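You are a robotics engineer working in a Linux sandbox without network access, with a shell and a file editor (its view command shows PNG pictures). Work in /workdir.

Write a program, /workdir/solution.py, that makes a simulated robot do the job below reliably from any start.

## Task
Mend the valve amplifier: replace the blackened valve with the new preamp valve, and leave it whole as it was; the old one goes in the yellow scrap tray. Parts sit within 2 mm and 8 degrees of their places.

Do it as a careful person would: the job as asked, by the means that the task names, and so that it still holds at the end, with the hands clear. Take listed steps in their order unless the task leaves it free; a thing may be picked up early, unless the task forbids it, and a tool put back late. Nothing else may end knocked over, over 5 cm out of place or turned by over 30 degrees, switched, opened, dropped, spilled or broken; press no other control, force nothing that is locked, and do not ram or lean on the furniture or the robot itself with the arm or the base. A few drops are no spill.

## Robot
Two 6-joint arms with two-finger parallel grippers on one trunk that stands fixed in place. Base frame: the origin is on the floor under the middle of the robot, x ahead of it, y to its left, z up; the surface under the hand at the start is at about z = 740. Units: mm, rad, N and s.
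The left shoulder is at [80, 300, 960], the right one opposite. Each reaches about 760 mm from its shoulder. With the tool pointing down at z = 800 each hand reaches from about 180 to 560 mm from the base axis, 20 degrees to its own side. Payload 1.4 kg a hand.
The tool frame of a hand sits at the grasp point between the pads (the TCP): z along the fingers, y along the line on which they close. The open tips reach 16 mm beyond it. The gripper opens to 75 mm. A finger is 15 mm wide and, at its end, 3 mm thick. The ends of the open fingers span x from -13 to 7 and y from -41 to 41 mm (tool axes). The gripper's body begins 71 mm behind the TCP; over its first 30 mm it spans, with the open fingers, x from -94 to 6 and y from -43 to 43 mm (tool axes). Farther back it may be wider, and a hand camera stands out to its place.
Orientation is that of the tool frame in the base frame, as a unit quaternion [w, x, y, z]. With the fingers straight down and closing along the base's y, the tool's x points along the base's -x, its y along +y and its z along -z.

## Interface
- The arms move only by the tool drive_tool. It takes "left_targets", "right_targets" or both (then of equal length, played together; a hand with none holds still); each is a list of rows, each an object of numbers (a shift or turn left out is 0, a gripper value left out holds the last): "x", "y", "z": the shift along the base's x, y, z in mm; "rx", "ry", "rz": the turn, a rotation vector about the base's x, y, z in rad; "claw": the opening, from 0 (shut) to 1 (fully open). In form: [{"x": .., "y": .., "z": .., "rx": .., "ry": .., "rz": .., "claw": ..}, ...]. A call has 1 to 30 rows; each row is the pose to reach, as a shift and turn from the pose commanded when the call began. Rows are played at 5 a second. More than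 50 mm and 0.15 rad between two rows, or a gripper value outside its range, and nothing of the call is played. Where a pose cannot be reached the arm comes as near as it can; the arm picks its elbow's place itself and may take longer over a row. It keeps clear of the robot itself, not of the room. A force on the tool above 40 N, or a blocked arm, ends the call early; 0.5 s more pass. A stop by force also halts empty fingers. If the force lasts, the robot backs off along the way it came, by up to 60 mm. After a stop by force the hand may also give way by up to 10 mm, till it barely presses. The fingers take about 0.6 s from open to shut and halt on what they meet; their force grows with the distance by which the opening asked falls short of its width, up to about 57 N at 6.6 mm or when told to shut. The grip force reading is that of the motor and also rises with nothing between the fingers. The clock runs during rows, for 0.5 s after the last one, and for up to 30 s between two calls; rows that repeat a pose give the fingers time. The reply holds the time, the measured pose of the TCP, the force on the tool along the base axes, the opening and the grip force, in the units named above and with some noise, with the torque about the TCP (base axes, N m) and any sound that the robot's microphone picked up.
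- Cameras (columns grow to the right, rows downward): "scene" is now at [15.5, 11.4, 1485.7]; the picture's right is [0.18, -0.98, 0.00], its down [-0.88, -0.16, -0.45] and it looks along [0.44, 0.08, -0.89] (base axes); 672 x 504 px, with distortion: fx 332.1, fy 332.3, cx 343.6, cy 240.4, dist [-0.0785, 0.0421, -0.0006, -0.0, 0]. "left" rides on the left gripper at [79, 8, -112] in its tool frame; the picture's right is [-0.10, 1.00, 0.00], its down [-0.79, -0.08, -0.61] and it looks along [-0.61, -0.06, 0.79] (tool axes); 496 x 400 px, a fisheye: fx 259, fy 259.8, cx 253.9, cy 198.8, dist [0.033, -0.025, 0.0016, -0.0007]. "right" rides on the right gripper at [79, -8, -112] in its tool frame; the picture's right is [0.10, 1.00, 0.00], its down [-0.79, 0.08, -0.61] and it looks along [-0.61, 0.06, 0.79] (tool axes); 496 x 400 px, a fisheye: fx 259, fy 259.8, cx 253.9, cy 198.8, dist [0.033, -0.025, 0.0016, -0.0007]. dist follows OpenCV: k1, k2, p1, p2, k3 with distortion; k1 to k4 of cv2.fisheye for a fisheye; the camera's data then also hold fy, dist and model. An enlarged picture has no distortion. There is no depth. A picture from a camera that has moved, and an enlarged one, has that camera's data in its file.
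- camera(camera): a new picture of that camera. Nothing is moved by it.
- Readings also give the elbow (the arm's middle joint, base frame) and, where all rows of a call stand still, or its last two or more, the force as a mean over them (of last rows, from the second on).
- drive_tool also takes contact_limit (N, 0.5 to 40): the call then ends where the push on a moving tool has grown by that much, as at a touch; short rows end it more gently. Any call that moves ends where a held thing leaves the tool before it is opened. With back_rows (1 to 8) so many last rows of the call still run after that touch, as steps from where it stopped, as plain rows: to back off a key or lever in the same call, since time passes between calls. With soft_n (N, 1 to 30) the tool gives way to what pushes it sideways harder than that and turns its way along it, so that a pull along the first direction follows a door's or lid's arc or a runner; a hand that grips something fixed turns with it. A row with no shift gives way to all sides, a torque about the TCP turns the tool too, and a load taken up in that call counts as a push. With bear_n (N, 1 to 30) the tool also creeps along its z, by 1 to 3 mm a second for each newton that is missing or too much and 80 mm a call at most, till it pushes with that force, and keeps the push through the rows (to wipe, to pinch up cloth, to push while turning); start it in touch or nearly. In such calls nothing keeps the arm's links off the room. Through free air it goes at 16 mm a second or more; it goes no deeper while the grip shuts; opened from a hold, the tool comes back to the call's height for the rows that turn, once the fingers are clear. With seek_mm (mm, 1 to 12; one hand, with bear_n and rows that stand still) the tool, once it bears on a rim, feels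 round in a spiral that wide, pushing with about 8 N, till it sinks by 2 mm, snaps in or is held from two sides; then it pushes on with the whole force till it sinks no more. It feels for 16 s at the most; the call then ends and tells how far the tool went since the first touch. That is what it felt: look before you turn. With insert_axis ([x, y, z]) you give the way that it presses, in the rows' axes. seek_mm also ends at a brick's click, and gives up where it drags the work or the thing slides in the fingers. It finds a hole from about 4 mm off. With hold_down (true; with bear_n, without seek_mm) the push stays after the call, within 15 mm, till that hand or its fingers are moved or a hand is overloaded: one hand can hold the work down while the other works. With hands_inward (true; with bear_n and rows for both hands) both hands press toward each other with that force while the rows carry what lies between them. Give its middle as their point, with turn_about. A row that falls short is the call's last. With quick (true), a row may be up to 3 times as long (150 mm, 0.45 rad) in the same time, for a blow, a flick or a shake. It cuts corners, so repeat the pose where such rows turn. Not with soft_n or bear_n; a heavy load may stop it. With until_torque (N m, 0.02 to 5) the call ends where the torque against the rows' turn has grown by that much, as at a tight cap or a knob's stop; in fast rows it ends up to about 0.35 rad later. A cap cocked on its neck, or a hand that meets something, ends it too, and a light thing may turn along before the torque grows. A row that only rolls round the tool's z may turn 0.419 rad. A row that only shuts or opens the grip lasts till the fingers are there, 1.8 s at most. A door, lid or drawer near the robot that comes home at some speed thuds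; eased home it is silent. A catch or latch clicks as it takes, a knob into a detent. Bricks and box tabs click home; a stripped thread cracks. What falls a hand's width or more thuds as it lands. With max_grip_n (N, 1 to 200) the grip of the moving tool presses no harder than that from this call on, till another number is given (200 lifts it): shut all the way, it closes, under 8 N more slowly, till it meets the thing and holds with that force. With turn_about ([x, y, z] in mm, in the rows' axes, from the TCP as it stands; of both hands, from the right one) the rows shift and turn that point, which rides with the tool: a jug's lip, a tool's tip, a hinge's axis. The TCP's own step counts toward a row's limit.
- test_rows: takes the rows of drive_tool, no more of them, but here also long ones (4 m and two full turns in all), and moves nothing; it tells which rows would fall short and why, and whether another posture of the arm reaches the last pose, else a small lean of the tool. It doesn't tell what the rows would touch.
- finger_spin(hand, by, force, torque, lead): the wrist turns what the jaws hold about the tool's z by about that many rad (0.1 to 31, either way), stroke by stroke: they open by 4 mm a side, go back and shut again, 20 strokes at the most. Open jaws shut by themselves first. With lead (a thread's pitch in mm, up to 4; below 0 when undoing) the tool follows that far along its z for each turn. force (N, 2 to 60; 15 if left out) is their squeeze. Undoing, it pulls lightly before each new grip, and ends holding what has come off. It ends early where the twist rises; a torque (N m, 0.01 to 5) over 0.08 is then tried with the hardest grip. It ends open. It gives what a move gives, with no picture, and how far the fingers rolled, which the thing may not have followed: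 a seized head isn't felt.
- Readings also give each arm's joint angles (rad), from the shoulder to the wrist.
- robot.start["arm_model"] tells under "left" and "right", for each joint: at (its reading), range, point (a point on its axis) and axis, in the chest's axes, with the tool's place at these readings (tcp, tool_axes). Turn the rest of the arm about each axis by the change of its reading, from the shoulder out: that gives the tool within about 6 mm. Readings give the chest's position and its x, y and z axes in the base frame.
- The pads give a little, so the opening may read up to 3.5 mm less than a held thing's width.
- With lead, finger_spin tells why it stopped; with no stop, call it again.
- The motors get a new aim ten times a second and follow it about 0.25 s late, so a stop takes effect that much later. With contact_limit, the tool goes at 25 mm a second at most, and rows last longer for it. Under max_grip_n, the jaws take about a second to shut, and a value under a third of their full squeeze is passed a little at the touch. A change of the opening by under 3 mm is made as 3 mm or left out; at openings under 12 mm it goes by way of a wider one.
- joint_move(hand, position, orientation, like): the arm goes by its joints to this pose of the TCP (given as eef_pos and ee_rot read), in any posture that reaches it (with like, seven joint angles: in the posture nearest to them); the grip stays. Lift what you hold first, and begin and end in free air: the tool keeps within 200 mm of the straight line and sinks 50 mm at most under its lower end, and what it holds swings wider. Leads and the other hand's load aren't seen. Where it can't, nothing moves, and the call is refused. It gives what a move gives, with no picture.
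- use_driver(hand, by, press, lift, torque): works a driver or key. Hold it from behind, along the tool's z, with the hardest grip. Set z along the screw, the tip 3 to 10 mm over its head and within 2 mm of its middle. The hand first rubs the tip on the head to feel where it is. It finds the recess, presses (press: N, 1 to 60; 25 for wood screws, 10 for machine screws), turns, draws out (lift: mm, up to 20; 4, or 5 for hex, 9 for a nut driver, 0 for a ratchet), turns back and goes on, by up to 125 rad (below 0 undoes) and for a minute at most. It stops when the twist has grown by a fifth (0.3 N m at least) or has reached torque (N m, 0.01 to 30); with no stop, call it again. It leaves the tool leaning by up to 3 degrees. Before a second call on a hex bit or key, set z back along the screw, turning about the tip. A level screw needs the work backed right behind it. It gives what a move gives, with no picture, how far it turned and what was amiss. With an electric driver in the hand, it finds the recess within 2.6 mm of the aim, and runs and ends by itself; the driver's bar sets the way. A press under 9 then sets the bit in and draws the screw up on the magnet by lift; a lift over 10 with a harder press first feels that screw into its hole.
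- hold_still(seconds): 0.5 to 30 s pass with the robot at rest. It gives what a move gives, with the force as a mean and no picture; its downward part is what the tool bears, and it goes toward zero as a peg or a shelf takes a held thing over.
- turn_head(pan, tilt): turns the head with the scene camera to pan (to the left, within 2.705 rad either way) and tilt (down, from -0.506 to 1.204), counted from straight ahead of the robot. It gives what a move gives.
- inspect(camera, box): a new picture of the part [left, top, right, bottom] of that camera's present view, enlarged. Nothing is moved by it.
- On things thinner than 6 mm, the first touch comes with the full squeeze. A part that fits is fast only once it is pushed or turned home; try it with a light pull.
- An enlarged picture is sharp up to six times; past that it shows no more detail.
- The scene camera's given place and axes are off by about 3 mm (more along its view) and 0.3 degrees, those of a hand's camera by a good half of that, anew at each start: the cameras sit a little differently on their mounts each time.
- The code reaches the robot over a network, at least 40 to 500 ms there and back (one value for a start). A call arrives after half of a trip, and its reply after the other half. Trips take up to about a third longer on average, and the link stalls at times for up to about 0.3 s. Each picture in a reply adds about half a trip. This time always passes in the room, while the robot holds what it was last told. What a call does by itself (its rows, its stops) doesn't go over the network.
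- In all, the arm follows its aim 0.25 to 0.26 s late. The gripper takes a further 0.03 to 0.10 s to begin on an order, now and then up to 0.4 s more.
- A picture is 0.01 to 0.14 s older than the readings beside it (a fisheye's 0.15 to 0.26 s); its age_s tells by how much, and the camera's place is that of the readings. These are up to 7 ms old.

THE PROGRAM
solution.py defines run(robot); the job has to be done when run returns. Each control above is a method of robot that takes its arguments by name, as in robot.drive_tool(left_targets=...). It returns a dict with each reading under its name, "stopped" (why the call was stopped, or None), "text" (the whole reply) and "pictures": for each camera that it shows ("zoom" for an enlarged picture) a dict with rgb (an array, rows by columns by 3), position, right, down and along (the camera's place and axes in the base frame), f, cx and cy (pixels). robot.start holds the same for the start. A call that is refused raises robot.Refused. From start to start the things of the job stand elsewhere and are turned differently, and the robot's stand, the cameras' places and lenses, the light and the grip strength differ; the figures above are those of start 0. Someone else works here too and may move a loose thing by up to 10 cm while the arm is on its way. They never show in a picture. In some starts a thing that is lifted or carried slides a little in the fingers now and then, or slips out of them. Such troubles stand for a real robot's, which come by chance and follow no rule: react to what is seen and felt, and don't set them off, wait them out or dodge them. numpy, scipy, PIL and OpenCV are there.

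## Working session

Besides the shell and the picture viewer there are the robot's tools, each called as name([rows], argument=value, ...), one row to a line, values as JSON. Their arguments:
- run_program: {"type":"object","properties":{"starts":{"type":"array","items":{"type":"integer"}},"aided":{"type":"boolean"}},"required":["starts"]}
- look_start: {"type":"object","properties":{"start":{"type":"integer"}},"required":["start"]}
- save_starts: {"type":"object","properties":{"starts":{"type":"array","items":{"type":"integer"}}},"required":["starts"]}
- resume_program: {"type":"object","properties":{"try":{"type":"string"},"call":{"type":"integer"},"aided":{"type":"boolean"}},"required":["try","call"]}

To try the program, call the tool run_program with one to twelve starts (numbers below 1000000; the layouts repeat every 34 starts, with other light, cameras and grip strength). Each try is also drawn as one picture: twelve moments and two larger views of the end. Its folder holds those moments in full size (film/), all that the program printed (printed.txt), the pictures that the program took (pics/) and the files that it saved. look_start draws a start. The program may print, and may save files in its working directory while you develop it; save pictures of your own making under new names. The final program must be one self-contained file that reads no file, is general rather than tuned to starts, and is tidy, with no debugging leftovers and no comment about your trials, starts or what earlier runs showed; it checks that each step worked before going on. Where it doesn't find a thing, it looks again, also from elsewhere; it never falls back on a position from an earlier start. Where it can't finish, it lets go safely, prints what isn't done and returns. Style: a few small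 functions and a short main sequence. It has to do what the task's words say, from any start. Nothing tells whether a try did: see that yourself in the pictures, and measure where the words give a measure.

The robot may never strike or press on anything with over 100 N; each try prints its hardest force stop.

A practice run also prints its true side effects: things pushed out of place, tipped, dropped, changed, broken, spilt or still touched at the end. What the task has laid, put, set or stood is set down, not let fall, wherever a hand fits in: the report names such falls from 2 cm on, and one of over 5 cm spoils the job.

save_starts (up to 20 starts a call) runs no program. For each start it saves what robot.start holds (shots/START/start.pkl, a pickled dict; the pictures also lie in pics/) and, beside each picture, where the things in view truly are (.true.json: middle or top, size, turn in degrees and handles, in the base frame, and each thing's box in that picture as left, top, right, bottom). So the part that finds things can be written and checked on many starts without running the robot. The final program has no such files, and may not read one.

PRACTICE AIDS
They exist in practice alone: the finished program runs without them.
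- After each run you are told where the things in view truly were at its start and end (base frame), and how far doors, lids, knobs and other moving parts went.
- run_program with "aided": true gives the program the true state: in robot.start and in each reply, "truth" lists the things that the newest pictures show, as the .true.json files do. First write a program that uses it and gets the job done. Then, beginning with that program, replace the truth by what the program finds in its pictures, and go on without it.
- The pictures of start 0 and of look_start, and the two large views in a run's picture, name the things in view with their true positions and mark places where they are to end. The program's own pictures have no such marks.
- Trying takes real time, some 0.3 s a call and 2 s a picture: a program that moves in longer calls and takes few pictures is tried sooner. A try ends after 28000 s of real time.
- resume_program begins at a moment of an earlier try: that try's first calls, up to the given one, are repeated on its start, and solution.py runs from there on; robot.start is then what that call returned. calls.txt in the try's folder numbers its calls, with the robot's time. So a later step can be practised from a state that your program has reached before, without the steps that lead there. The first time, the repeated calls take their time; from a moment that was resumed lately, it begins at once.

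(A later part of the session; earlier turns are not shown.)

```bash
cd /workdir && cat dev/p4_arm.py; cat dev/pz_debug.py; cat sm.sh lg.sh
```

```text
# ---------------------------------------------------------------- the arms

class Trouble(Exception):
    """Something did not work."""


class Arm:
    """One arm. Its readings are off by some mm and degrees; `error` is that offset, as last seen by its camera."""
    MOST_DOUBT = np.array([7, 7, 7, 3, 3, 3.0])
    MOST_ROLL = 108
    CLEARANCE = 950

    def __init__(self, robot, side, places):
        self.robot, self.side, self.places = robot, side, places
        self.sign = 1 if side == "left" else -1
        self.error, self.doubt = np.zeros(6), self.MOST_DOUBT
        self.gain = View(robot.start["pictures"][side]).gain
        self.part = self.held = self.wide = None
        self.snapped = self.dropped = False
        self.note(robot.start)

    def note(self, reply):
        turn = Rotation.from_quat(np.roll(reply[self.side + "_ee_rot"], -1)).as_rotvec()
        self.read = pose(reply[self.side + "_eef_pos"], turn)
        self.push, self.width = reply[self.side + "_force"][2], reply[self.side + "_grip_width"]
        self.snapped |= "snap" in reply["text"]

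    @property
    def tool(self):
        return moved(self.read, self.error)

    @property
    def load(self):
        """Pose of the held part."""
        return self.tool @ self.held

    def outward(self, T):
        """Level way from the arm's base to a pose."""
        return (T[:3, 3] - (60, 300 * self.sign, 0)) * (1, 1, 0)

    def within_reach(self, target):
        """The tool pose, leaned outward if it is too far out for a steeper hand."""
        out = self.outward(target)
        needed = (np.linalg.norm(out) - 465 + 0.28 * (target[2, 3] - 767)) / 4.5 * DEG
        more = max(0, needed - np.arcsin(target[:3, 2] @ unit(out)))
        return moved(target, np.r_[0, 0, 0, more * np.cross(unit(out), Z)])

    def drive(self, step, count=1, rest=1, opening=None, **options):
        """Shift and turn the commanded pose by this step in so many rows, then stand still for some more."""
        shares = np.minimum(np.arange(1, count + rest + 1) / count, 1)
        rows = [dict(zip(("x", "y", "z", "rx", "ry", "rz"), map(float, share * step))) for share in shares]
        if opening is not None:
            rows = [dict(row, claw=min(1.0, opening / 75)) for row in rows]
        reply = self.robot.drive_tool(**{self.side + "_targets": rows}, **options)
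        self.note(reply)
        if self.part:
            self.places[self.part] = self.load
            if self.width < 0.6 * self.part.width:
                name, self.part, self.dropped = self.part.name, None, True
                raise Trouble(f"the {name} slipped out of the {self.side} hand")
        if reply["stopped"]:
            raise Trouble(f"the {self.side} arm was stopped: {reply['stopped']}")

    def move(self, target, pace=25, opening=None):
        """Straight to the target, by about `pace` mm a row."""
        step = gap(self.read, moved(self.within_reach(target), -self.error))
        length, angle = np.linalg.norm(step[:3]), np.linalg.norm(step[3:])
        self.doubt = np.minimum(self.doubt + (length / 500 + angle / 2) * self.MOST_DOUBT, self.MOST_DOUBT)
        self.drive(step, int(np.clip(np.ceil(max(length / pace, angle / 0.09)), 1, 28)), opening=opening)

    def settle(self, target, within, pace=10):
        """Move, then work off what friction and sag leave of the way."""
        for tries in range(7):
            miss = gap(self.tool, self.within_reach(target))
            length = np.linalg.norm(miss[:3])
            if length < within and np.linalg.norm(miss[3:]) < within * DEG:
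                break
            if tries > 1 and length > 12 or tries and self.push > 20:
                raise Trouble(f"the {self.side} hand does not get where it should")
            self.move(target, pace)

    def raised(self, tool):
        """The tool pose, raised to where the hand and its load clear everything on the table."""
        if not self.part:
            return shift(z=max(0, self.CLEARANCE - tool[2, 3])) @ tool
        body = placed(self.part.model, tool @ self.held)[0]
        return shift(z=max(0, self.part.clearance - body.frame[2, 3] + np.abs(body.frame[2, :3]) @ body.half)) @ tool

    def rise(self):
        if apart(self.tool, self.raised(self.tool)) > 6:
            self.move(self.raised(self.tool), 12)

    def travel(self, target, opening=None):
        """Up, across, and down to the target."""
        self.rise()
        self.move(self.raised(target), opening=opening)
        if apart(target, self.raised(target)) > 1:
            self.settle(self.raised(target), 8)
            self.move(target, 15)

    def park(self):
        """Out of the head camera's way."""
        target = shift(270, 420 * self.sign) @ grip(self.CLEARANCE + 50, 0, 22)
        if apart(self.tool, target) > 25:
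            self.travel(target)

    def set_opening(self, opening, **options):
        self.drive(np.zeros(6), 3, opening=opening, **options)

    def look(self, at=None, size=0):
        """A picture of the hand camera, placed by the known error; enlarged about a point if one is given."""
        if at is None:
            view = self.wide = View(self.robot.camera(camera=self.side)["pictures"][self.side], self.gain)
        else:
            view = enlarged(self.robot, self.side, self.wide, at, size)
        view.shift_by(self.tool @ inv(self.read))
        return view

    def hand(self):
        return placed(gripper(self.width), self.tool)

    def anchor(self, view, model, known):
        """Learn the error from a thing whose true pose is known; a large change needs much of it in view."""
        around = self.hand() + (placed(self.part.model, self.load) if self.part else [])
        for spread, least in ((self.doubt, 70), (1.5 * self.MOST_DOUBT, 140), (2.2 * self.MOST_DOUBT, 140)):
            found = fit(view, model, known, spread, around, self.tool[:3, 3])
            if found.count >= least and found.share >= 0.48:
                break
        else:
            return False
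        view.shift_by(known @ inv(found.pose))
        self.error = gap(self.read, known @ inv(found.pose) @ self.tool)
        self.doubt = 0.3 * self.MOST_DOUBT
        return True


def enlarged(robot, camera, wide, at, size):
    """A new, enlarged picture of the region of this size (mm) about a point; `wide` is the camera's whole view."""
    half = min(0.5, 0.5 * size * wide.f[0] / np.linalg.norm(at - wide.eye) / wide.size[0]) * wide.size
    middle = np.clip(wide.project(at), half, wide.size - half)
    reply = robot.inspect(camera=camera, box=[int(v) for v in (*(middle - half), *(middle + half))])
    return View(reply["pictures"]["zoom"], wide.gain)


# ---- development logging
import pickle, sys, time, copy, base64, zlib
np.set_printoptions(precision=1, suppress=True, linewidth=200)
STD = ("t:", "left_", "right_", "chest", "head pan", "left joints allow", "right joints allow")
NCALL = [0]; LAST = {}
def s6(g): return np.r_[g[:3], g[3:] / DEG]
def p6(T): return np.r_[T[:3, 3], Rotation.from_matrix(T[:3, :3]).as_rotvec() / DEG]
def callers(depth):
    f = sys._getframe(depth); names = []
    while f and f.f_code.co_name not in ("run", "complete"):
        names.append(f.f_code.co_name); f = f.f_back
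    return names
def where():
    return "<".join([n for n in callers(3) if n not in ("<genexpr>", "<lambda>", "drive2", "_survey")][:5])
_drive = Arm.drive
def drive(self, step, count=1, rest=1, opening=None, **o):
    before = self.read
    try: _drive(self, step, count, rest, opening, **o)
    finally:
        r = LAST["reply"]
        extra = [l for l in r["text"].split("\n") if not l.startswith(STD + ("stops so far",))]
        print(f"#{NCALL[0]} {r['t']} {self.side[0]} {where()} tool", self.tool[:3, 3], "cmd", s6(step), "short", s6(step - gap(before, self.read)), "F", np.array(r[self.side + "_force"]), "w", self.width, r[self.side + "_grip_force"], *extra, *(["STOPPED", r["stopped"]] if r["stopped"] else []))
Arm.drive = drive
_fit, _best, _find = fit, best, find
NF = [0]; ARGS = {}
def log_fit(r, w):
    if id(r) not in ARGS: return
    _, view, model, guess, spread, around, pivot, spacing = ARGS[id(r)]
    NF[0] += 1
    print(f"   fit{NF[0]} {w} pose", p6(r.pose), "d", s6(gap(guess, r.pose)), f"share {r.share:.2f} n {r.count}")
    if not hasattr(view, "tag"):
        view.tag = NF[0]
        cv2.imwrite(f"view{view.tag}.png", np.clip(view.rgb[..., ::-1] * 0.75, 0, 255).astype(np.uint8))
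    d = {k: v for k, v in view.__dict__.items() if k not in ("rgb",)}
    with open("fits.pkl", "ab") as f:
        pickle.dump((NF[0], w, d, [tuple(s) for s in model], guess, spread, pivot, [tuple(s) for s in around], spacing, tuple(r)), f)
def fit(view, model, guess, spread, around=(), pivot=None, spacing=4.0):
    r = _fit(view, model, guess, spread, around, pivot, spacing)
    ARGS[id(r)] = (r, view, model, guess, spread, around, pivot, spacing)
    while len(ARGS) > 600: ARGS.pop(next(iter(ARGS)))
    if callers(2)[0] not in ("<genexpr>", "find"): log_fit(r, where())
    return r
def best(fits):
    r = _best(fits); c = callers(2)
    if c[0] != "find" or c[2] != "<genexpr>": log_fit(r, "best<" + where())
    return r
def find(*a, **k): return _find(*a, **k)
class Counting:
    def __init__(s, robot): s.r = robot; s.start = robot.start; s.Refused = robot.Refused
    def __getattr__(s, k):
        f = getattr(s.r, k)
        def g(**kw):
            NCALL[0] += 1
            r = LAST["reply"] = f(**kw)
            if "truth" in r and r.get("pictures"):
                now = {t['name']: f"{t['name'].replace('valve','').split()[0]} {[int(v) for v in t['centre']]} {t['yaw']+90:.0f} {t['tilt']}" for t in r["truth"] if "centre" in t}
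                new = [v for n, v in now.items() if SEEN.get(n) != v]; SEEN.update(now)
                if new: print("      truth", "; ".join(new))
            if k != "drive_tool" and "heard" in r["text"]: print("      HEARD", [l for l in r["text"].split("\n") if "heard" in l])
            return r
        return g
SEEN = {}
def dump(bench):
    def enc(v):
        if isinstance(v, Part): return ("Part", v.name)
        if isinstance(v, View): return ("View", dict(v.__dict__, rgb=cv2.imencode(".jpg", np.clip(v.rgb * .75, 0, 255).astype(np.uint8))[1] if False else None))
        if isinstance(v, set): return {enc(x) for x in v}
        if isinstance(v, dict): return {enc(k): enc(x) for k, x in v.items()}
        return v
    return base64.b64encode(zlib.compress(pickle.dumps([enc({k: v for k, v in o.__dict__.items() if k not in ("robot", "left", "right")}) for o in (bench, bench.left, bench.right)]))).decode()
def undump(robot, text):
    def dec(v):
        if isinstance(v, tuple) and len(v) == 2 and isinstance(v[0], str):
            if v[0] == "Part": return next(p for p in globals().values() if isinstance(p, Part) and p.name == v[1])
            if v[0] == "View":
                w = View.__new__(View); w.__dict__.update(v[1]); w.__dict__.pop("tag", None)
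                if w.rgb is not None: w.rgb = cv2.imdecode(w.rgb, 1).astype(np.float32) / .75
                return w
        if isinstance(v, set): return {dec(x) for x in v}
        if isinstance(v, dict): return {dec(k): dec(x) for k, x in v.items()}
        return v
    objs = [Bench.__new__(Bench), Arm.__new__(Arm), Arm.__new__(Arm)]
    for o, d in zip(objs, pickle.loads(zlib.decompress(base64.b64decode(text)))):
        o.__dict__.update(dec(d)); o.robot = robot
    objs[0].left, objs[0].right = objs[1:]
    objs[1].places = objs[2].places = objs[0].places
    return objs[0]
RESUME = None; STEP = [-1]
_complete, _survey = complete, survey
def complete(bench, *a):
    STEP[0] += 1
    print("=====", f"step{STEP[0]}", "after call", NCALL[0], f"cpu {time.process_time():.0f}")
    return _complete(bench, *a)
def survey(bench):
    print(f"--- survey step{STEP[0]} after call {NCALL[0]}")
    with open("states.txt", "a") as o: o.write(f"{STEP[0]} {NCALL[0]} {dump(bench)}\n")
    _survey(bench)
_run = run
def run(robot):
    global JOB, Bench
    robot = Counting(robot)
    if RESUME:
        STEP[0], NCALL[0] = RESUME[0] - 1, RESUME[1]
        bench = undump(robot, RESUME[2]); Bench = lambda robot: bench
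        JOB = JOB[RESUME[0]:]
        if "EXPERIMENT" in globals(): return EXPERIMENT(bench)
    _run(robot)
    print("t", LAST["reply"].get("t"), f"cpu {time.process_time():.0f}")
    print(' ' * 3000)
#!/bin/bash
# sm.sh run-number: one line a try
for d in /workdir/runs/$1_*; do echo "$(basename $d): $(grep -E "Setback|Not done|=====|mended|Traceback|Could not|^t " $d/printed.txt | sed -E 's/===== step([0-9]) after call ([0-9]+).*/[\1@\2]/; s/Setback: the //; s/stopped: stopped in row [0-9]+ \([a-z ]+\): //; s/; the commanded.*//; s/\(the readings.*//' | tr '\n' ' ')"; done
#!/bin/bash
# lg.sh run from-step to-step : compact log
f=/workdir/runs/$(ls /workdir/runs | grep "^$1" | head -n 1)/printed.txt
awk -v a="===== step$2" -v b="===== step$3" 'index($0,a)==1{p=1} (length(b)>10 && index($0,b)==1){p=0} p' $f | sed -E 's/ stops so far.*//; s/^(#[0-9]+) [0-9.]+ /\1 /; s/\[ +/[/g; s/ +/ /g; s/(cmd \[[^ ]+ [^ ]+ [^ ]+) [^]]*\]/\1]/; s/(short \[[^ ]+ [^ ]+ [^ ]+) [^]]*\]/\1]/; s/ pose / /; s/ tool / /'
```

```bash
cd /workdir && ./build.sh pz_debug.py && diff -rq dev dev_046 | head; ls runs | tail -n 3; df -h /workdir | tail -n 1
```

```text
046_start215
046_start216
046_start217
/dev/vda        252G   11G   71G  13% /
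```

run_program(starts=[218,219,220,221,222,223,238,239,240,241,242,243], aided=true)

```text
start 218: the program ran to its end; ended at 406 s after 275 calls; force stops 0; side effects: none; picture: runs/047_start218/film.png
truly, at the start (base frame, mm): valve cage middle [427.0, 30.0, 861.0], turned -90.0 degrees; preamp valve middle [477.0, 279.0, 784.0], turned -87.0 degrees; power valve middle [427.0, 30.0, 833.0], turned -90.0 degrees; rectifier valve middle [427.0, -40.0, 829.0], turned -90.0 degrees; shield can middle [427.0, 100.0, 835.0], turned -90.0 degrees; yellow scrap tray top [488.0, -266.0, 744.0], turned -91.0 degrees; valve stand middle [477.0, 279.0, 752.0], turned -87.0 degrees; yellow scrap tray middle [488.0, -266.0, 755.0], turned -91.0 degrees; valve amplifier middle [450.0, 30.0, 800.0], turned -90.0 degrees
truly, at the end (base frame, mm): valve cage middle [428.0, 30.0, 861.0], turned -90.0 degrees; power valve middle [427.0, 30.0, 833.0], turned -90.0 degrees; rectifier valve middle [427.0, -40.0, 829.0], turned -90.0 degrees; shield can middle [427.0, 100.0, 835.0], turned -91.0 degrees; blackened valve middle [488.0, -263.0, 760.0], turned -79.0 degrees; yellow scrap tray top [488.0, -266.0, 744.0], turned -91.0 degrees; valve stand middle [477.0, 279.0, 752.0], turned -87.0 degrees; yellow scrap tray middle [488.0, -266.0, 755.0], turned -91.0 degrees

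start 219: the program ran to its end; ended at 410 s after 282 calls; force stops 0; side effects: none; picture: runs/047_start219/film.png
truly, at the start (base frame, mm): valve cage middle [377.0, 130.0, 861.0], turned -90.0 degrees; preamp valve middle [423.0, 379.0, 784.0], turned -102.0 degrees; power valve middle [377.0, 130.0, 833.0], turned -90.0 degrees; rectifier valve middle [377.0, 60.0, 829.0], turned -90.0 degrees; shield can middle [377.0, 200.0, 835.0], turned -90.0 degrees; yellow scrap tray top [467.0, -150.0, 744.0], turned -115.0 degrees; valve stand middle [423.0, 379.0, 752.0], turned -102.0 degrees; valve amplifier middle [400.0, 130.0, 800.0], turned -90.0 degrees; yellow scrap tray middle [467.0, -150.0, 755.0], turned -115.0 degrees; leaflet middle [674.0, 203.0, 873.0], turned -84.0 degrees
truly, at the end (base frame, mm): valve cage middle [377.0, 129.0, 861.0], turned -90.0 degrees; power valve middle [377.0, 130.0, 833.0], turned -90.0 degrees; rectifier valve middle [377.0, 60.0, 829.0], turned -90.0 degrees; shield can middle [377.0, 200.0, 835.0], turned -91.0 degrees; blackened valve middle [469.0, -151.0, 760.0], turned -81.0 degrees; yellow scrap tray top [467.0, -150.0, 744.0], turned -115.0 degrees; valve stand middle [424.0, 379.0, 752.0], turned -102.0 degrees; valve amplifier middle [400.0, 130.0, 800.0], turned -90.0 degrees; yellow scrap tray middle [467.0, -150.0, 755.0], turned -115.0 degrees

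start 220: the program ran to its end; ended at 432 s after 272 calls; force stops 0; side effects: none; picture: runs/047_start220/film.png
truly, at the start (base frame, mm): valve cage middle [377.0, 80.0, 861.0], turned -90.0 degrees; preamp valve middle [425.0, 318.0, 784.0], turned -88.0 degrees; power valve middle [377.0, 80.0, 833.0], turned -90.0 degrees; rectifier valve middle [377.0, 10.0, 829.0], turned -90.0 degrees; shield can middle [377.0, 150.0, 835.0], turned -90.0 degrees; yellow scrap tray top [436.0, -211.0, 744.0], turned -87.0 degrees; valve stand middle [425.0, 318.0, 752.0], turned -88.0 degrees; yellow scrap tray middle [436.0, -211.0, 755.0], turned -87.0 degrees; valve amplifier middle [400.0, 80.0, 800.0], turned -90.0 degrees; leaflet middle [648.0, 39.0, 873.0], turned -80.0 degrees
truly, at the end (base frame, mm): valve cage middle [377.0, 79.0, 861.0], turned -90.0 degrees; power valve middle [377.0, 80.0, 833.0], turned -90.0 degrees; rectifier valve middle [377.0, 10.0, 829.0], turned -90.0 degrees; shield can middle [377.0, 150.0, 835.0], turned -90.0 degrees; blackened valve middle [441.0, -210.0, 760.0], turned -80.0 degrees; yellow scrap tray top [436.0, -211.0, 744.0], turned -87.0 degrees; valve stand middle [425.0, 318.0, 752.0], turned -87.0 degrees; yellow scrap tray middle [436.0, -211.0, 755.0], turned -87.0 degrees; valve amplifier middle [400.0, 80.0, 800.0], turned -90.0 degrees

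start 221: the program ran to its end; ended at 430 s after 297 calls; force stops 0; side effects: none; picture: runs/047_start221/film.png
truly, at the start (base frame, mm): valve cage middle [427.0, 30.0, 861.0], turned -90.0 degrees; preamp valve middle [478.0, 303.0, 784.0], turned -91.0 degrees; power valve middle [427.0, 30.0, 833.0], turned -90.0 degrees; rectifier valve middle [427.0, -40.0, 829.0], turned -90.0 degrees; shield can middle [427.0, 100.0, 835.0], turned -90.0 degrees; yellow scrap tray top [513.0, -267.0, 744.0], turned -90.0 degrees; valve stand middle [478.0, 303.0, 752.0], turned -91.0 degrees; yellow scrap tray middle [513.0, -267.0, 755.0], turned -90.0 degrees; valve amplifier middle [450.0, 30.0, 800.0], turned -90.0 degrees; leaflet middle [724.0, -51.0, 873.0], turned -103.0 degrees
truly, at the end (base frame, mm): valve cage middle [427.0, 30.0, 861.0], turned -90.0 degrees; power valve middle [427.0, 30.0, 833.0], turned -90.0 degrees; rectifier valve middle [427.0, -40.0, 829.0], turned -90.0 degrees; shield can middle [427.0, 100.0, 835.0], turned -90.0 degrees; blackened valve middle [515.0, -264.0, 760.0], turned -79.0 degrees; yellow scrap tray top [513.0, -267.0, 744.0], turned -90.0 degrees; valve stand middle [479.0, 304.0, 752.0], turned -91.0 degrees; yellow scrap tray middle [513.0, -267.0, 755.0], turned -90.0 degrees

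start 222: the program ran to its end; ended at 443 s after 277 calls; force stops 0; side effects: none; picture: runs/047_start222/film.png
truly, at the start (base frame, mm): valve cage middle [377.0, 30.0, 861.0], turned -90.0 degrees; preamp valve middle [432.0, 297.0, 784.0], turned -97.0 degrees; power valve middle [377.0, 30.0, 833.0], turned -90.0 degrees; rectifier valve middle [377.0, -40.0, 829.0], turned -90.0 degrees; shield can middle [377.0, 100.0, 835.0], turned -90.0 degrees; yellow scrap tray top [440.0, -240.0, 744.0], turned -90.0 degrees; valve stand middle [432.0, 297.0, 752.0], turned -97.0 degrees; yellow scrap tray middle [440.0, -240.0, 755.0], turned -90.0 degrees; valve amplifier middle [400.0, 30.0, 800.0], turned -90.0 degrees; leaflet middle [674.0, 50.0, 873.0], turned -109.0 degrees
truly, at the end (base frame, mm): valve cage middle [377.0, 29.0, 861.0], turned -90.0 degrees; power valve middle [377.0, 30.0, 833.0], turned -90.0 degrees; rectifier valve middle [377.0, -40.0, 829.0], turned -90.0 degrees; shield can middle [377.0, 100.0, 835.0], turned -90.0 degrees; blackened valve middle [441.0, -236.0, 760.0], turned -80.0 degrees; yellow scrap tray top [440.0, -240.0, 744.0], turned -90.0 degrees; valve stand middle [432.0, 297.0, 752.0], turned -97.0 degrees; yellow scrap tray middle [440.0, -240.0, 755.0], turned -90.0 degrees

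start 223: the program ran to its end; ended at 407 s after 278 calls; force stops 0; side effects: none; picture: runs/047_start223/film.png
truly, at the start (base frame, mm): valve cage middle [427.0, 80.0, 861.0], turned -90.0 degrees; preamp valve middle [474.0, 316.0, 784.0], turned -82.0 degrees; power valve middle [427.0, 80.0, 833.0], turned -90.0 degrees; rectifier valve middle [427.0, 10.0, 829.0], turned -90.0 degrees; shield can middle [427.0, 150.0, 835.0], turned -90.0 degrees; yellow scrap tray top [536.0, -218.0, 744.0], turned -60.0 degrees; valve stand middle [474.0, 316.0, 752.0], turned -82.0 degrees; yellow scrap tray middle [536.0, -218.0, 755.0], turned -60.0 degrees; valve amplifier middle [450.0, 80.0, 800.0], turned -90.0 degrees; leaflet middle [694.0, 181.0, 873.0], turned -95.0 degrees
truly, at the end (base frame, mm): valve cage middle [428.0, 80.0, 861.0], turned -90.0 degrees; power valve middle [427.0, 80.0, 833.0], turned -90.0 degrees; rectifier valve middle [427.0, 10.0, 829.0], turned -90.0 degrees; shield can middle [427.0, 150.0, 835.0], turned -90.0 degrees; blackened valve middle [540.0, -207.0, 760.0], turned -78.0 degrees; yellow scrap tray top [536.0, -218.0, 744.0], turned -60.0 degrees; valve stand middle [474.0, 316.0, 752.0], turned -82.0 degrees; yellow scrap tray middle [536.0, -218.0, 755.0], turned -60.0 degrees; valve amplifier middle [450.0, 80.0, 800.0], turned -90.0 degrees

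start 238: the program ran to its end; ended at 538 s after 291 calls; force stops 0; side effects: none; picture: runs/047_start238/film.png
truly, at the start (base frame, mm): valve cage middle [427.0, 30.0, 861.0], turned -90.0 degrees; preamp valve middle [483.0, 269.0, 784.0], turned -90.0 degrees; power valve middle [427.0, 30.0, 833.0], turned -90.0 degrees; rectifier valve middle [427.0, -40.0, 829.0], turned -90.0 degrees; shield can middle [427.0, 100.0, 835.0], turned -90.0 degrees; yellow scrap tray top [492.0, -245.0, 744.0], turned -86.0 degrees; valve stand middle [483.0, 269.0, 752.0], turned -90.0 degrees; yellow scrap tray middle [492.0, -245.0, 755.0], turned -86.0 degrees; valve amplifier middle [450.0, 30.0, 800.0], turned -90.0 degrees; leaflet middle [729.0, 22.0, 873.0], turned -74.0 degrees
truly, at the end (base frame, mm): valve cage middle [427.0, 29.0, 861.0], turned -90.0 degrees; power valve middle [427.0, 30.0, 833.0], turned -90.0 degrees; rectifier valve middle [427.0, -40.0, 829.0], turned -90.0 degrees; shield can middle [427.0, 100.0, 835.0], turned -91.0 degrees; blackened valve middle [491.0, -244.0, 760.0], turned -81.0 degrees; yellow scrap tray top [492.0, -245.0, 744.0], turned -86.0 degrees; valve stand middle [484.0, 270.0, 752.0], turned -90.0 degrees; yellow scrap tray middle [492.0, -245.0, 755.0], turned -86.0 degrees

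start 239: the program ran to its end; ended at 455 s after 281 calls; force stops 0; side effects: none; picture: runs/047_start239/film.png
truly, at the start (base frame, mm): valve cage middle [377.0, 80.0, 861.0], turned -90.0 degrees; preamp valve middle [430.0, 327.0, 784.0], turned -87.0 degrees; rectifier valve middle [377.0, 10.0, 829.0], turned -90.0 degrees; shield can middle [377.0, 150.0, 835.0], turned -90.0 degrees; yellow scrap tray top [440.0, -190.0, 744.0], turned -90.0 degrees; valve stand middle [430.0, 327.0, 752.0], turned -87.0 degrees; yellow scrap tray middle [440.0, -190.0, 755.0], turned -90.0 degrees; valve amplifier middle [400.0, 80.0, 800.0], turned -90.0 degrees; leaflet middle [679.0, -17.0, 873.0], turned -109.0 degrees
truly, at the end (base frame, mm): valve cage middle [377.0, 79.0, 861.0], turned -90.0 degrees; power valve middle [377.0, 80.0, 833.0], turned -90.0 degrees; rectifier valve middle [377.0, 10.0, 829.0], turned -90.0 degrees; shield can middle [377.0, 150.0, 835.0], turned -90.0 degrees; blackened valve middle [445.0, -195.0, 760.0], turned -83.0 degrees; yellow scrap tray top [440.0, -190.0, 744.0], turned -90.0 degrees; valve stand middle [430.0, 327.0, 752.0], turned -87.0 degrees; yellow scrap tray middle [440.0, -190.0, 755.0], turned -90.0 degrees; valve amplifier middle [400.0, 80.0, 800.0], turned -90.0 degrees

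start 240: the program ran to its end; ended at 490 s after 323 calls; force stops 0; side effects: none; picture: runs/047_start240/film.png
truly, at the start (base frame, mm): valve cage middle [477.0, 30.0, 861.0], turned -90.0 degrees; preamp valve middle [528.0, 276.0, 784.0], turned -94.0 degrees; power valve middle [477.0, 30.0, 833.0], turned -90.0 degrees; rectifier valve middle [477.0, -40.0, 829.0], turned -90.0 degrees; shield can middle [477.0, 100.0, 835.0], turned -90.0 degrees; yellow scrap tray top [561.0, -259.0, 744.0], turned -61.0 degrees; valve stand middle [528.0, 276.0, 752.0], turned -94.0 degrees; yellow scrap tray middle [561.0, -259.0, 755.0], turned -61.0 degrees; valve amplifier middle [500.0, 30.0, 800.0], turned -90.0 degrees
truly, at the end (base frame, mm): valve cage middle [477.0, 29.0, 861.0], turned -90.0 degrees; power valve middle [477.0, 30.0, 833.0], turned -90.0 degrees; rectifier valve middle [477.0, -40.0, 829.0], turned -90.0 degrees; shield can middle [477.0, 100.0, 835.0], turned -90.0 degrees; blackened valve middle [558.0, -252.0, 760.0], turned -79.0 degrees; yellow scrap tray top [561.0, -259.0, 744.0], turned -61.0 degrees; valve stand middle [528.0, 276.0, 752.0], turned -94.0 degrees; yellow scrap tray middle [561.0, -259.0, 755.0], turned -61.0 degrees

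start 241: the program ran to its end; ended at 433 s after 292 calls; force stops 0; side effects: none; picture: runs/047_start241/film.png
truly, at the start (base frame, mm): valve cage middle [377.0, 30.0, 861.0], turned -90.0 degrees; preamp valve middle [430.0, 260.0, 784.0], turned -90.0 degrees; power valve middle [377.0, 30.0, 833.0], turned -90.0 degrees; rectifier valve middle [377.0, -40.0, 829.0], turned -90.0 degrees; shield can middle [377.0, 100.0, 835.0], turned -90.0 degrees; yellow scrap tray top [446.0, -227.0, 744.0], turned -105.0 degrees; valve stand middle [430.0, 260.0, 752.0], turned -90.0 degrees; yellow scrap tray middle [446.0, -227.0, 755.0], turned -105.0 degrees; valve amplifier middle [400.0, 30.0, 800.0], turned -90.0 degrees; leaflet middle [679.0, 27.0, 873.0], turned -104.0 degrees
truly, at the end (base frame, mm): valve cage middle [377.0, 29.0, 861.0], turned -90.0 degrees; power valve middle [377.0, 30.0, 833.0], turned -90.0 degrees; rectifier valve middle [377.0, -40.0, 829.0], turned -90.0 degrees; shield can middle [377.0, 100.0, 835.0], turned -90.0 degrees; blackened valve middle [452.0, -222.0, 760.0], turned -76.0 degrees; yellow scrap tray top [446.0, -227.0, 744.0], turned -105.0 degrees; valve stand middle [430.0, 260.0, 752.0], turned -90.0 degrees; yellow scrap tray middle [446.0, -227.0, 755.0], turned -105.0 degrees

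start 242: the program ran to its end; ended at 462 s after 304 calls; force stops 0; side effects: none; picture: runs/047_start242/film.png
truly, at the start (base frame, mm): valve cage middle [477.0, 80.0, 861.0], turned -90.0 degrees; preamp valve middle [529.0, 319.0, 784.0], turned -86.0 degrees; power valve middle [477.0, 80.0, 833.0], turned -90.0 degrees; rectifier valve middle [477.0, 10.0, 829.0], turned -90.0 degrees; shield can middle [477.0, 150.0, 835.0], turned -90.0 degrees; yellow scrap tray top [540.0, -190.0, 744.0], turned -90.0 degrees; valve stand middle [529.0, 319.0, 752.0], turned -86.0 degrees; yellow scrap tray middle [540.0, -190.0, 755.0], turned -90.0 degrees; valve amplifier middle [500.0, 80.0, 800.0], turned -90.0 degrees; leaflet middle [759.0, -25.0, 873.0], turned -76.0 degrees
truly, at the end (base frame, mm): valve cage middle [477.0, 81.0, 861.0], turned -90.0 degrees; power valve middle [477.0, 80.0, 833.0], turned -90.0 degrees; rectifier valve middle [477.0, 10.0, 829.0], turned -90.0 degrees; shield can middle [477.0, 150.0, 835.0], turned -89.0 degrees; blackened valve middle [548.0, -182.0, 760.0], turned -77.0 degrees; yellow scrap tray top [540.0, -190.0, 744.0], turned -90.0 degrees; valve stand middle [529.0, 319.0, 752.0], turned -86.0 degrees; yellow scrap tray middle [540.0, -190.0, 755.0], turned -90.0 degrees

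start 243: the program ran to its end; ended at 498 s after 281 calls; force stops 0; side effects: none; picture: runs/047_start243/film.png
truly, at the start (base frame, mm): valve cage middle [427.0, 80.0, 861.0], turned -90.0 degrees; preamp valve middle [477.0, 309.0, 784.0], turned -57.0 degrees; power valve middle [427.0, 80.0, 833.0], turned -90.0 degrees; rectifier valve middle [427.0, 10.0, 829.0], turned -90.0 degrees; shield can middle [427.0, 150.0, 835.0], turned -90.0 degrees; yellow scrap tray top [487.0, -216.0, 744.0], turned -80.0 degrees; valve stand middle [477.0, 309.0, 752.0], turned -57.0 degrees; yellow scrap tray middle [487.0, -216.0, 755.0], turned -80.0 degrees; valve amplifier middle [450.0, 80.0, 800.0], turned -90.0 degrees; leaflet middle [706.0, 43.0, 873.0], turned -79.0 degrees
truly, at the end (base frame, mm): valve cage middle [427.0, 79.0, 861.0], turned -90.0 degrees; power valve middle [427.0, 80.0, 833.0], turned -90.0 degrees; rectifier valve middle [427.0, 10.0, 829.0], turned -90.0 degrees; shield can middle [427.0, 150.0, 835.0], turned -90.0 degrees; blackened valve middle [495.0, -209.0, 760.0], turned -78.0 degrees; yellow scrap tray top [487.0, -216.0, 744.0], turned -80.0 degrees; valve stand middle [477.0, 309.0, 752.0], turned -57.0 degrees; yellow scrap tray middle [487.0, -216.0, 755.0], turned -80.0 degrees
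```

```bash
cd /workdir && ./sm.sh 047
```

```text
047_start218: [0@0] [1@47] [2@89] [3@128] [4@175] [5@232] The amplifier is mended. t None cpu 59 
047_start219: [0@0] [1@47] [2@88] [3@124] [4@173] [5@230] The amplifier is mended. t None cpu 60 
047_start220: [0@0] [1@46] [2@87] [3@124] [4@168] [5@228] The amplifier is mended. t None cpu 65 
047_start221: [0@0] [1@47] [2@88] [3@125] [4@173] [5@245] The amplifier is mended. t None cpu 66 
047_start222: [0@0] [1@49] [2@91] [3@130] [4@175] [5@229] The amplifier is mended. t None cpu 59 
047_start223: [0@0] [1@47] [2@93] [3@129] [4@175] [5@233] The amplifier is mended. t None cpu 59 
047_start238: [0@0] [1@49] [2@92] [3@129] [4@180] [5@236] cage is not to be seen where it was looked for. The amplifier is mended. t None cpu 87 
047_start239: [0@0] [1@45] [2@84] [3@119] [4@169] [5@226] The amplifier is mended. t None cpu 59 
047_start240: [0@0] cage slipped out of the left hand. [1@73] [2@118] [3@155] [4@207] [5@266] cage is not to be seen where it was looked for. The amplifier is mended. t None cpu 87 
047_start241: [0@0] [1@48] [2@91] [3@133] [4@179] [5@240] The amplifier is mended. t None cpu 66 
047_start242: [0@0] [1@52] [2@96] [3@135] [4@184] shield can is not to be seen where it was looked for. [5@258] The amplifier is mended. t None cpu 70 
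047_start243: [0@0] [1@46] [2@88] [3@124] [4@175] [5@236] The amplifier is mended. t None cpu 58 
```

run_program(starts=[244,245,246,247,248,249,250,251,252,253,254,255], aided=true)

```text
start 244: the program ran to its end; ended at 444 s after 306 calls; force stops 0; side effects: none; picture: runs/048_start244/film.png
truly, at the start (base frame, mm): valve cage middle [377.0, -20.0, 861.0], turned -90.0 degrees; preamp valve middle [423.0, 214.0, 784.0], turned -85.0 degrees; power valve middle [377.0, -20.0, 833.0], turned -90.0 degrees; rectifier valve middle [377.0, -90.0, 829.0], turned -90.0 degrees; shield can middle [377.0, 50.0, 835.0], turned -90.0 degrees; yellow scrap tray top [440.0, -287.0, 744.0], turned -97.0 degrees; yellow scrap tray middle [440.0, -287.0, 755.0], turned -97.0 degrees; valve stand middle [423.0, 214.0, 752.0], turned -85.0 degrees; valve amplifier middle [400.0, -20.0, 800.0], turned -90.0 degrees; leaflet middle [648.0, -113.0, 873.0], turned -98.0 degrees
truly, at the end (base frame, mm): valve cage middle [377.0, -20.0, 861.0], turned -90.0 degrees; power valve middle [377.0, -20.0, 833.0], turned -90.0 degrees; rectifier valve middle [377.0, -90.0, 829.0], turned -90.0 degrees; shield can middle [377.0, 50.0, 835.0], turned -90.0 degrees; blackened valve middle [444.0, -291.0, 759.0], turned -86.0 degrees; yellow scrap tray top [440.0, -287.0, 744.0], turned -97.0 degrees; yellow scrap tray middle [440.0, -287.0, 755.0], turned -97.0 degrees; valve stand middle [423.0, 214.0, 752.0], turned -85.0 degrees

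start 245: the program ran to its end; ended at 414 s after 277 calls; force stops 0; side effects: none; picture: runs/048_start245/film.png
truly, at the start (base frame, mm): valve cage middle [427.0, 80.0, 861.0], turned -90.0 degrees; preamp valve middle [480.0, 310.0, 784.0], turned -90.0 degrees; power valve middle [427.0, 80.0, 833.0], turned -90.0 degrees; rectifier valve middle [427.0, 10.0, 829.0], turned -90.0 degrees; shield can middle [427.0, 150.0, 835.0], turned -90.0 degrees; yellow scrap tray top [511.0, -185.0, 744.0], turned -92.0 degrees; valve stand middle [480.0, 310.0, 752.0], turned -90.0 degrees; yellow scrap tray middle [511.0, -185.0, 755.0], turned -92.0 degrees; valve amplifier middle [450.0, 80.0, 800.0], turned -90.0 degrees; leaflet middle [717.0, 93.0, 873.0], turned -96.0 degrees
truly, at the end (base frame, mm): valve cage middle [427.0, 80.0, 861.0], turned -90.0 degrees; power valve middle [427.0, 80.0, 833.0], turned -90.0 degrees; rectifier valve middle [427.0, 10.0, 829.0], turned -90.0 degrees; shield can middle [427.0, 150.0, 835.0], turned -89.0 degrees; blackened valve middle [521.0, -175.0, 759.0], turned -78.0 degrees; yellow scrap tray top [511.0, -185.0, 744.0], turned -92.0 degrees; valve stand middle [481.0, 311.0, 752.0], turned -90.0 degrees; yellow scrap tray middle [511.0, -185.0, 755.0], turned -92.0 degrees

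start 246: the program ran to its end; ended at 608 s after 305 calls; force stops 0; side effects: none; picture: runs/048_start246/film.png
truly, at the start (base frame, mm): valve cage middle [377.0, 30.0, 861.0], turned -90.0 degrees; preamp valve middle [425.0, 276.0, 784.0], turned -96.0 degrees; power valve middle [377.0, 30.0, 833.0], turned -90.0 degrees; rectifier valve middle [377.0, -40.0, 829.0], turned -90.0 degrees; shield can middle [377.0, 100.0, 835.0], turned -90.0 degrees; yellow scrap tray top [442.0, -253.0, 744.0], turned -93.0 degrees; valve stand middle [425.0, 276.0, 752.0], turned -96.0 degrees; yellow scrap tray middle [442.0, -253.0, 755.0], turned -93.0 degrees; valve amplifier middle [400.0, 30.0, 800.0], turned -90.0 degrees; leaflet middle [667.0, 29.0, 873.0], turned -80.0 degrees
truly, at the end (base frame, mm): valve cage middle [377.0, 30.0, 861.0], turned -90.0 degrees; power valve middle [377.0, 30.0, 833.0], turned -90.0 degrees; rectifier valve middle [377.0, -40.0, 829.0], turned -90.0 degrees; shield can middle [377.0, 100.0, 835.0], turned -90.0 degrees; blackened valve middle [446.0, -248.0, 760.0], turned -80.0 degrees; yellow scrap tray top [442.0, -253.0, 744.0], turned -93.0 degrees; valve stand middle [425.0, 275.0, 752.0], turned -96.0 degrees; yellow scrap tray middle [442.0, -253.0, 755.0], turned -93.0 degrees

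start 247: the program ran to its end; ended at 408 s after 284 calls; force stops 0; side effects: none; picture: runs/048_start247/film.png
truly, at the start (base frame, mm): valve cage middle [427.0, -20.0, 861.0], turned -90.0 degrees; preamp valve middle [480.0, 210.0, 784.0], turned -90.0 degrees; power valve middle [427.0, -20.0, 833.0], turned -90.0 degrees; rectifier valve middle [427.0, -90.0, 829.0], turned -90.0 degrees; shield can middle [427.0, 50.0, 835.0], turned -90.0 degrees; yellow scrap tray top [484.0, -270.0, 744.0], turned -75.0 degrees; yellow scrap tray middle [484.0, -270.0, 755.0], turned -75.0 degrees; valve stand middle [480.0, 210.0, 752.0], turned -90.0 degrees; valve amplifier middle [450.0, -20.0, 800.0], turned -90.0 degrees; leaflet middle [736.0, -40.0, 873.0], turned -78.0 degrees
truly, at the end (base frame, mm): valve cage middle [427.0, -19.0, 861.0], turned -90.0 degrees; power valve middle [427.0, -20.0, 833.0], turned -90.0 degrees; rectifier valve middle [427.0, -90.0, 829.0], turned -90.0 degrees; shield can middle [427.0, 50.0, 835.0], turned -90.0 degrees; blackened valve middle [487.0, -269.0, 760.0], turned -80.0 degrees; yellow scrap tray top [484.0, -270.0, 744.0], turned -75.0 degrees; yellow scrap tray middle [484.0, -270.0, 755.0], turned -75.0 degrees; valve stand middle [480.0, 210.0, 752.0], turned -90.0 degrees

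start 248: the program ran to its end; ended at 550 s after 338 calls; force stops 0; side effects: none; picture: runs/048_start248/film.png
truly, at the start (base frame, mm): valve cage middle [427.0, 30.0, 861.0], turned -90.0 degrees; preamp valve middle [474.0, 288.0, 784.0], turned -84.0 degrees; power valve middle [427.0, 30.0, 833.0], turned -90.0 degrees; rectifier valve middle [427.0, -40.0, 829.0], turned -90.0 degrees; shield can middle [427.0, 100.0, 835.0], turned -90.0 degrees; yellow scrap tray top [484.0, -222.0, 744.0], turned -97.0 degrees; valve stand middle [474.0, 288.0, 752.0], turned -84.0 degrees; yellow scrap tray middle [484.0, -222.0, 755.0], turned -97.0 degrees; valve amplifier middle [450.0, 30.0, 800.0], turned -90.0 degrees; leaflet middle [696.0, -60.0, 873.0], turned -81.0 degrees
truly, at the end (base frame, mm): valve cage middle [427.0, 29.0, 861.0], turned -90.0 degrees; power valve middle [427.0, 30.0, 833.0], turned -90.0 degrees; rectifier valve middle [427.0, -40.0, 829.0], turned -90.0 degrees; shield can middle [427.0, 100.0, 835.0], turned -89.0 degrees; blackened valve middle [492.0, -211.0, 759.0], turned -76.0 degrees; yellow scrap tray top [484.0, -222.0, 744.0], turned -97.0 degrees; valve stand middle [474.0, 288.0, 752.0], turned -84.0 degrees; yellow scrap tray middle [484.0, -222.0, 755.0], turned -97.0 degrees

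start 249: the program ran to its end; ended at 606 s after 313 calls; force stops 0; side effects: none; picture: runs/048_start249/film.png
truly, at the start (base frame, mm): valve cage middle [477.0, 80.0, 861.0], turned -90.0 degrees; preamp valve middle [524.0, 309.0, 784.0], turned -86.0 degrees; power valve middle [477.0, 80.0, 833.0], turned -90.0 degrees; rectifier valve middle [477.0, 10.0, 829.0], turned -90.0 degrees; shield can middle [477.0, 150.0, 835.0], turned -90.0 degrees; yellow scrap tray top [570.0, -213.0, 744.0], turned -106.0 degrees; valve stand middle [524.0, 309.0, 752.0], turned -86.0 degrees; yellow scrap tray middle [570.0, -213.0, 755.0], turned -106.0 degrees; valve amplifier middle [500.0, 80.0, 800.0], turned -90.0 degrees; leaflet middle [740.0, 139.0, 873.0], turned -98.0 degrees
truly, at the end (base frame, mm): valve cage middle [477.0, 79.0, 861.0], turned -90.0 degrees; power valve middle [477.0, 80.0, 833.0], turned -90.0 degrees; rectifier valve middle [477.0, 10.0, 829.0], turned -90.0 degrees; shield can middle [477.0, 150.0, 835.0], turned -90.0 degrees; blackened valve middle [576.0, -207.0, 760.0], turned -79.0 degrees; yellow scrap tray top [570.0, -213.0, 744.0], turned -106.0 degrees; valve stand middle [524.0, 309.0, 752.0], turned -86.0 degrees; yellow scrap tray middle [570.0, -213.0, 755.0], turned -106.0 degrees

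start 250: the program ran to its end; ended at 384 s after 269 calls; force stops 0; side effects: none; picture: runs/048_start250/film.png
truly, at the start (base frame, mm): valve cage middle [377.0, 30.0, 861.0], turned -90.0 degrees; preamp valve middle [423.0, 269.0, 784.0], turned -87.0 degrees; power valve middle [377.0, 30.0, 833.0], turned -90.0 degrees; rectifier valve middle [377.0, -40.0, 829.0], turned -90.0 degrees; shield can middle [377.0, 100.0, 835.0], turned -90.0 degrees; yellow scrap tray top [444.0, -244.0, 744.0], turned -80.0 degrees; valve stand middle [423.0, 269.0, 752.0], turned -87.0 degrees; yellow scrap tray middle [444.0, -244.0, 755.0], turned -80.0 degrees; valve amplifier middle [400.0, 30.0, 800.0], turned -90.0 degrees; leaflet middle [642.0, 49.0, 873.0], turned -86.0 degrees
truly, at the end (base frame, mm): valve cage middle [377.0, 30.0, 861.0], turned -90.0 degrees; power valve middle [377.0, 30.0, 833.0], turned -90.0 degrees; rectifier valve middle [377.0, -40.0, 829.0], turned -90.0 degrees; shield can middle [377.0, 100.0, 835.0], turned -91.0 degrees; blackened valve middle [453.0, -237.0, 760.0], turned -80.0 degrees; yellow scrap tray top [444.0, -244.0, 744.0], turned -80.0 degrees; valve stand middle [423.0, 269.0, 752.0], turned -87.0 degrees; yellow scrap tray middle [444.0, -244.0, 755.0], turned -80.0 degrees

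start 251: the program ran to its end; ended at 415 s after 279 calls; force stops 0; side effects: none; picture: runs/048_start251/film.png
truly, at the start (base frame, mm): valve cage middle [377.0, 80.0, 861.0], turned -90.0 degrees; preamp valve middle [430.0, 310.0, 784.0], turned -90.0 degrees; power valve middle [377.0, 80.0, 833.0], turned -90.0 degrees; rectifier valve middle [377.0, 10.0, 829.0], turned -90.0 degrees; shield can middle [377.0, 150.0, 835.0], turned -90.0 degrees; yellow scrap tray top [435.0, -201.0, 744.0], turned -89.0 degrees; valve stand middle [430.0, 310.0, 752.0], turned -90.0 degrees; yellow scrap tray middle [435.0, -201.0, 755.0], turned -89.0 degrees; valve amplifier middle [400.0, 80.0, 800.0], turned -90.0 degrees; leaflet middle [644.0, -23.0, 873.0], turned -80.0 degrees
truly, at the end (base frame, mm): valve cage middle [377.0, 80.0, 861.0], turned -90.0 degrees; power valve middle [377.0, 80.0, 833.0], turned -90.0 degrees; rectifier valve middle [377.0, 10.0, 829.0], turned -90.0 degrees; shield can middle [377.0, 150.0, 835.0], turned -90.0 degrees; blackened valve middle [441.0, -191.0, 759.0], turned -82.0 degrees; yellow scrap tray top [435.0, -201.0, 744.0], turned -89.0 degrees; valve stand middle [430.0, 308.0, 752.0], turned -90.0 degrees; yellow scrap tray middle [435.0, -201.0, 755.0], turned -89.0 degrees; valve amplifier middle [400.0, 80.0, 800.0], turned -90.0 degrees

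start 252: the program ran to its end; ended at 451 s after 283 calls; force stops 0; side effects: none; picture: runs/048_start252/film.png
truly, at the start (base frame, mm): valve cage middle [427.0, 30.0, 861.0], turned -90.0 degrees; preamp valve middle [477.0, 279.0, 784.0], turned -87.0 degrees; power valve middle [427.0, 30.0, 833.0], turned -90.0 degrees; rectifier valve middle [427.0, -40.0, 829.0], turned -90.0 degrees; shield can middle [427.0, 100.0, 835.0], turned -90.0 degrees; yellow scrap tray top [488.0, -266.0, 744.0], turned -91.0 degrees; valve stand middle [477.0, 279.0, 752.0], turned -87.0 degrees; yellow scrap tray middle [488.0, -266.0, 755.0], turned -91.0 degrees; valve amplifier middle [450.0, 30.0, 800.0], turned -90.0 degrees; leaflet middle [740.0, 5.0, 873.0], turned -74.0 degrees
truly, at the end (base frame, mm): valve cage middle [428.0, 30.0, 861.0], turned -90.0 degrees; power valve middle [427.0, 30.0, 833.0], turned -90.0 degrees; rectifier valve middle [427.0, -40.0, 829.0], turned -90.0 degrees; shield can middle [427.0, 100.0, 835.0], turned -90.0 degrees; blackened valve middle [490.0, -263.0, 760.0], turned -81.0 degrees; yellow scrap tray top [488.0, -266.0, 744.0], turned -91.0 degrees; valve stand middle [477.0, 281.0, 752.0], turned -87.0 degrees; yellow scrap tray middle [488.0, -266.0, 755.0], turned -91.0 degrees

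start 253: the program ran to its end; ended at 427 s after 280 calls; force stops 0; side effects: none; picture: runs/048_start253/film.png
truly, at the start (base frame, mm): valve cage middle [377.0, 130.0, 861.0], turned -90.0 degrees; preamp valve middle [423.0, 379.0, 784.0], turned -102.0 degrees; power valve middle [377.0, 130.0, 833.0], turned -90.0 degrees; rectifier valve middle [377.0, 60.0, 829.0], turned -90.0 degrees; shield can middle [377.0, 200.0, 835.0], turned -90.0 degrees; yellow scrap tray top [467.0, -150.0, 744.0], turned -115.0 degrees; valve stand middle [423.0, 379.0, 752.0], turned -102.0 degrees; valve amplifier middle [400.0, 130.0, 800.0], turned -90.0 degrees; yellow scrap tray middle [467.0, -150.0, 755.0], turned -115.0 degrees; leaflet middle [674.0, 203.0, 873.0], turned -84.0 degrees
truly, at the end (base frame, mm): valve cage middle [377.0, 129.0, 861.0], turned -90.0 degrees; power valve middle [377.0, 130.0, 833.0], turned -90.0 degrees; rectifier valve middle [377.0, 60.0, 829.0], turned -90.0 degrees; shield can middle [377.0, 200.0, 835.0], turned -91.0 degrees; blackened valve middle [477.0, -146.0, 760.0], turned -78.0 degrees; yellow scrap tray top [467.0, -150.0, 744.0], turned -115.0 degrees; valve stand middle [423.0, 378.0, 752.0], turned -102.0 degrees; valve amplifier middle [400.0, 130.0, 800.0], turned -90.0 degrees; yellow scrap tray middle [467.0, -150.0, 755.0], turned -115.0 degrees

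start 254: the program ran to its end; ended at 419 s after 272 calls; force stops 0; side effects: none; picture: runs/048_start254/film.png
truly, at the start (base frame, mm): valve cage middle [377.0, 80.0, 861.0], turned -90.0 degrees; preamp valve middle [425.0, 318.0, 784.0], turned -88.0 degrees; rectifier valve middle [377.0, 10.0, 829.0], turned -90.0 degrees; shield can middle [377.0, 150.0, 835.0], turned -90.0 degrees; yellow scrap tray top [436.0, -211.0, 744.0], turned -87.0 degrees; valve stand middle [425.0, 318.0, 752.0], turned -88.0 degrees; yellow scrap tray middle [436.0, -211.0, 755.0], turned -87.0 degrees; valve amplifier middle [400.0, 80.0, 800.0], turned -90.0 degrees; leaflet middle [648.0, 39.0, 873.0], turned -80.0 degrees
truly, at the end (base frame, mm): valve cage middle [377.0, 80.0, 861.0], turned -90.0 degrees; power valve middle [377.0, 80.0, 833.0], turned -90.0 degrees; rectifier valve middle [377.0, 10.0, 829.0], turned -90.0 degrees; shield can middle [377.0, 150.0, 835.0], turned -90.0 degrees; blackened valve middle [448.0, -207.0, 760.0], turned -78.0 degrees; yellow scrap tray top [436.0, -211.0, 744.0], turned -87.0 degrees; valve stand middle [425.0, 318.0, 752.0], turned -88.0 degrees; yellow scrap tray middle [436.0, -211.0, 755.0], turned -87.0 degrees; valve amplifier middle [400.0, 80.0, 800.0], turned -90.0 degrees

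start 255: the program ran to its end; ended at 464 s after 293 calls; force stops 0; side effects: none; picture: runs/048_start255/film.png
truly, at the start (base frame, mm): valve cage middle [427.0, 30.0, 861.0], turned -90.0 degrees; preamp valve middle [478.0, 303.0, 784.0], turned -91.0 degrees; power valve middle [427.0, 30.0, 833.0], turned -90.0 degrees; rectifier valve middle [427.0, -40.0, 829.0], turned -90.0 degrees; shield can middle [427.0, 100.0, 835.0], turned -90.0 degrees; yellow scrap tray top [513.0, -267.0, 744.0], turned -90.0 degrees; valve stand middle [478.0, 303.0, 752.0], turned -91.0 degrees; yellow scrap tray middle [513.0, -267.0, 755.0], turned -90.0 degrees; valve amplifier middle [450.0, 30.0, 800.0], turned -90.0 degrees; leaflet middle [724.0, -51.0, 873.0], turned -103.0 degrees
truly, at the end (base frame, mm): valve cage middle [427.0, 29.0, 861.0], turned -90.0 degrees; power valve middle [427.0, 30.0, 833.0], turned -90.0 degrees; rectifier valve middle [427.0, -40.0, 829.0], turned -90.0 degrees; shield can middle [427.0, 100.0, 835.0], turned -90.0 degrees; blackened valve middle [514.0, -263.0, 760.0], turned -77.0 degrees; yellow scrap tray top [513.0, -267.0, 744.0], turned -90.0 degrees; valve stand middle [477.0, 303.0, 752.0], turned -91.0 degrees; yellow scrap tray middle [513.0, -267.0, 755.0], turned -90.0 degrees
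```

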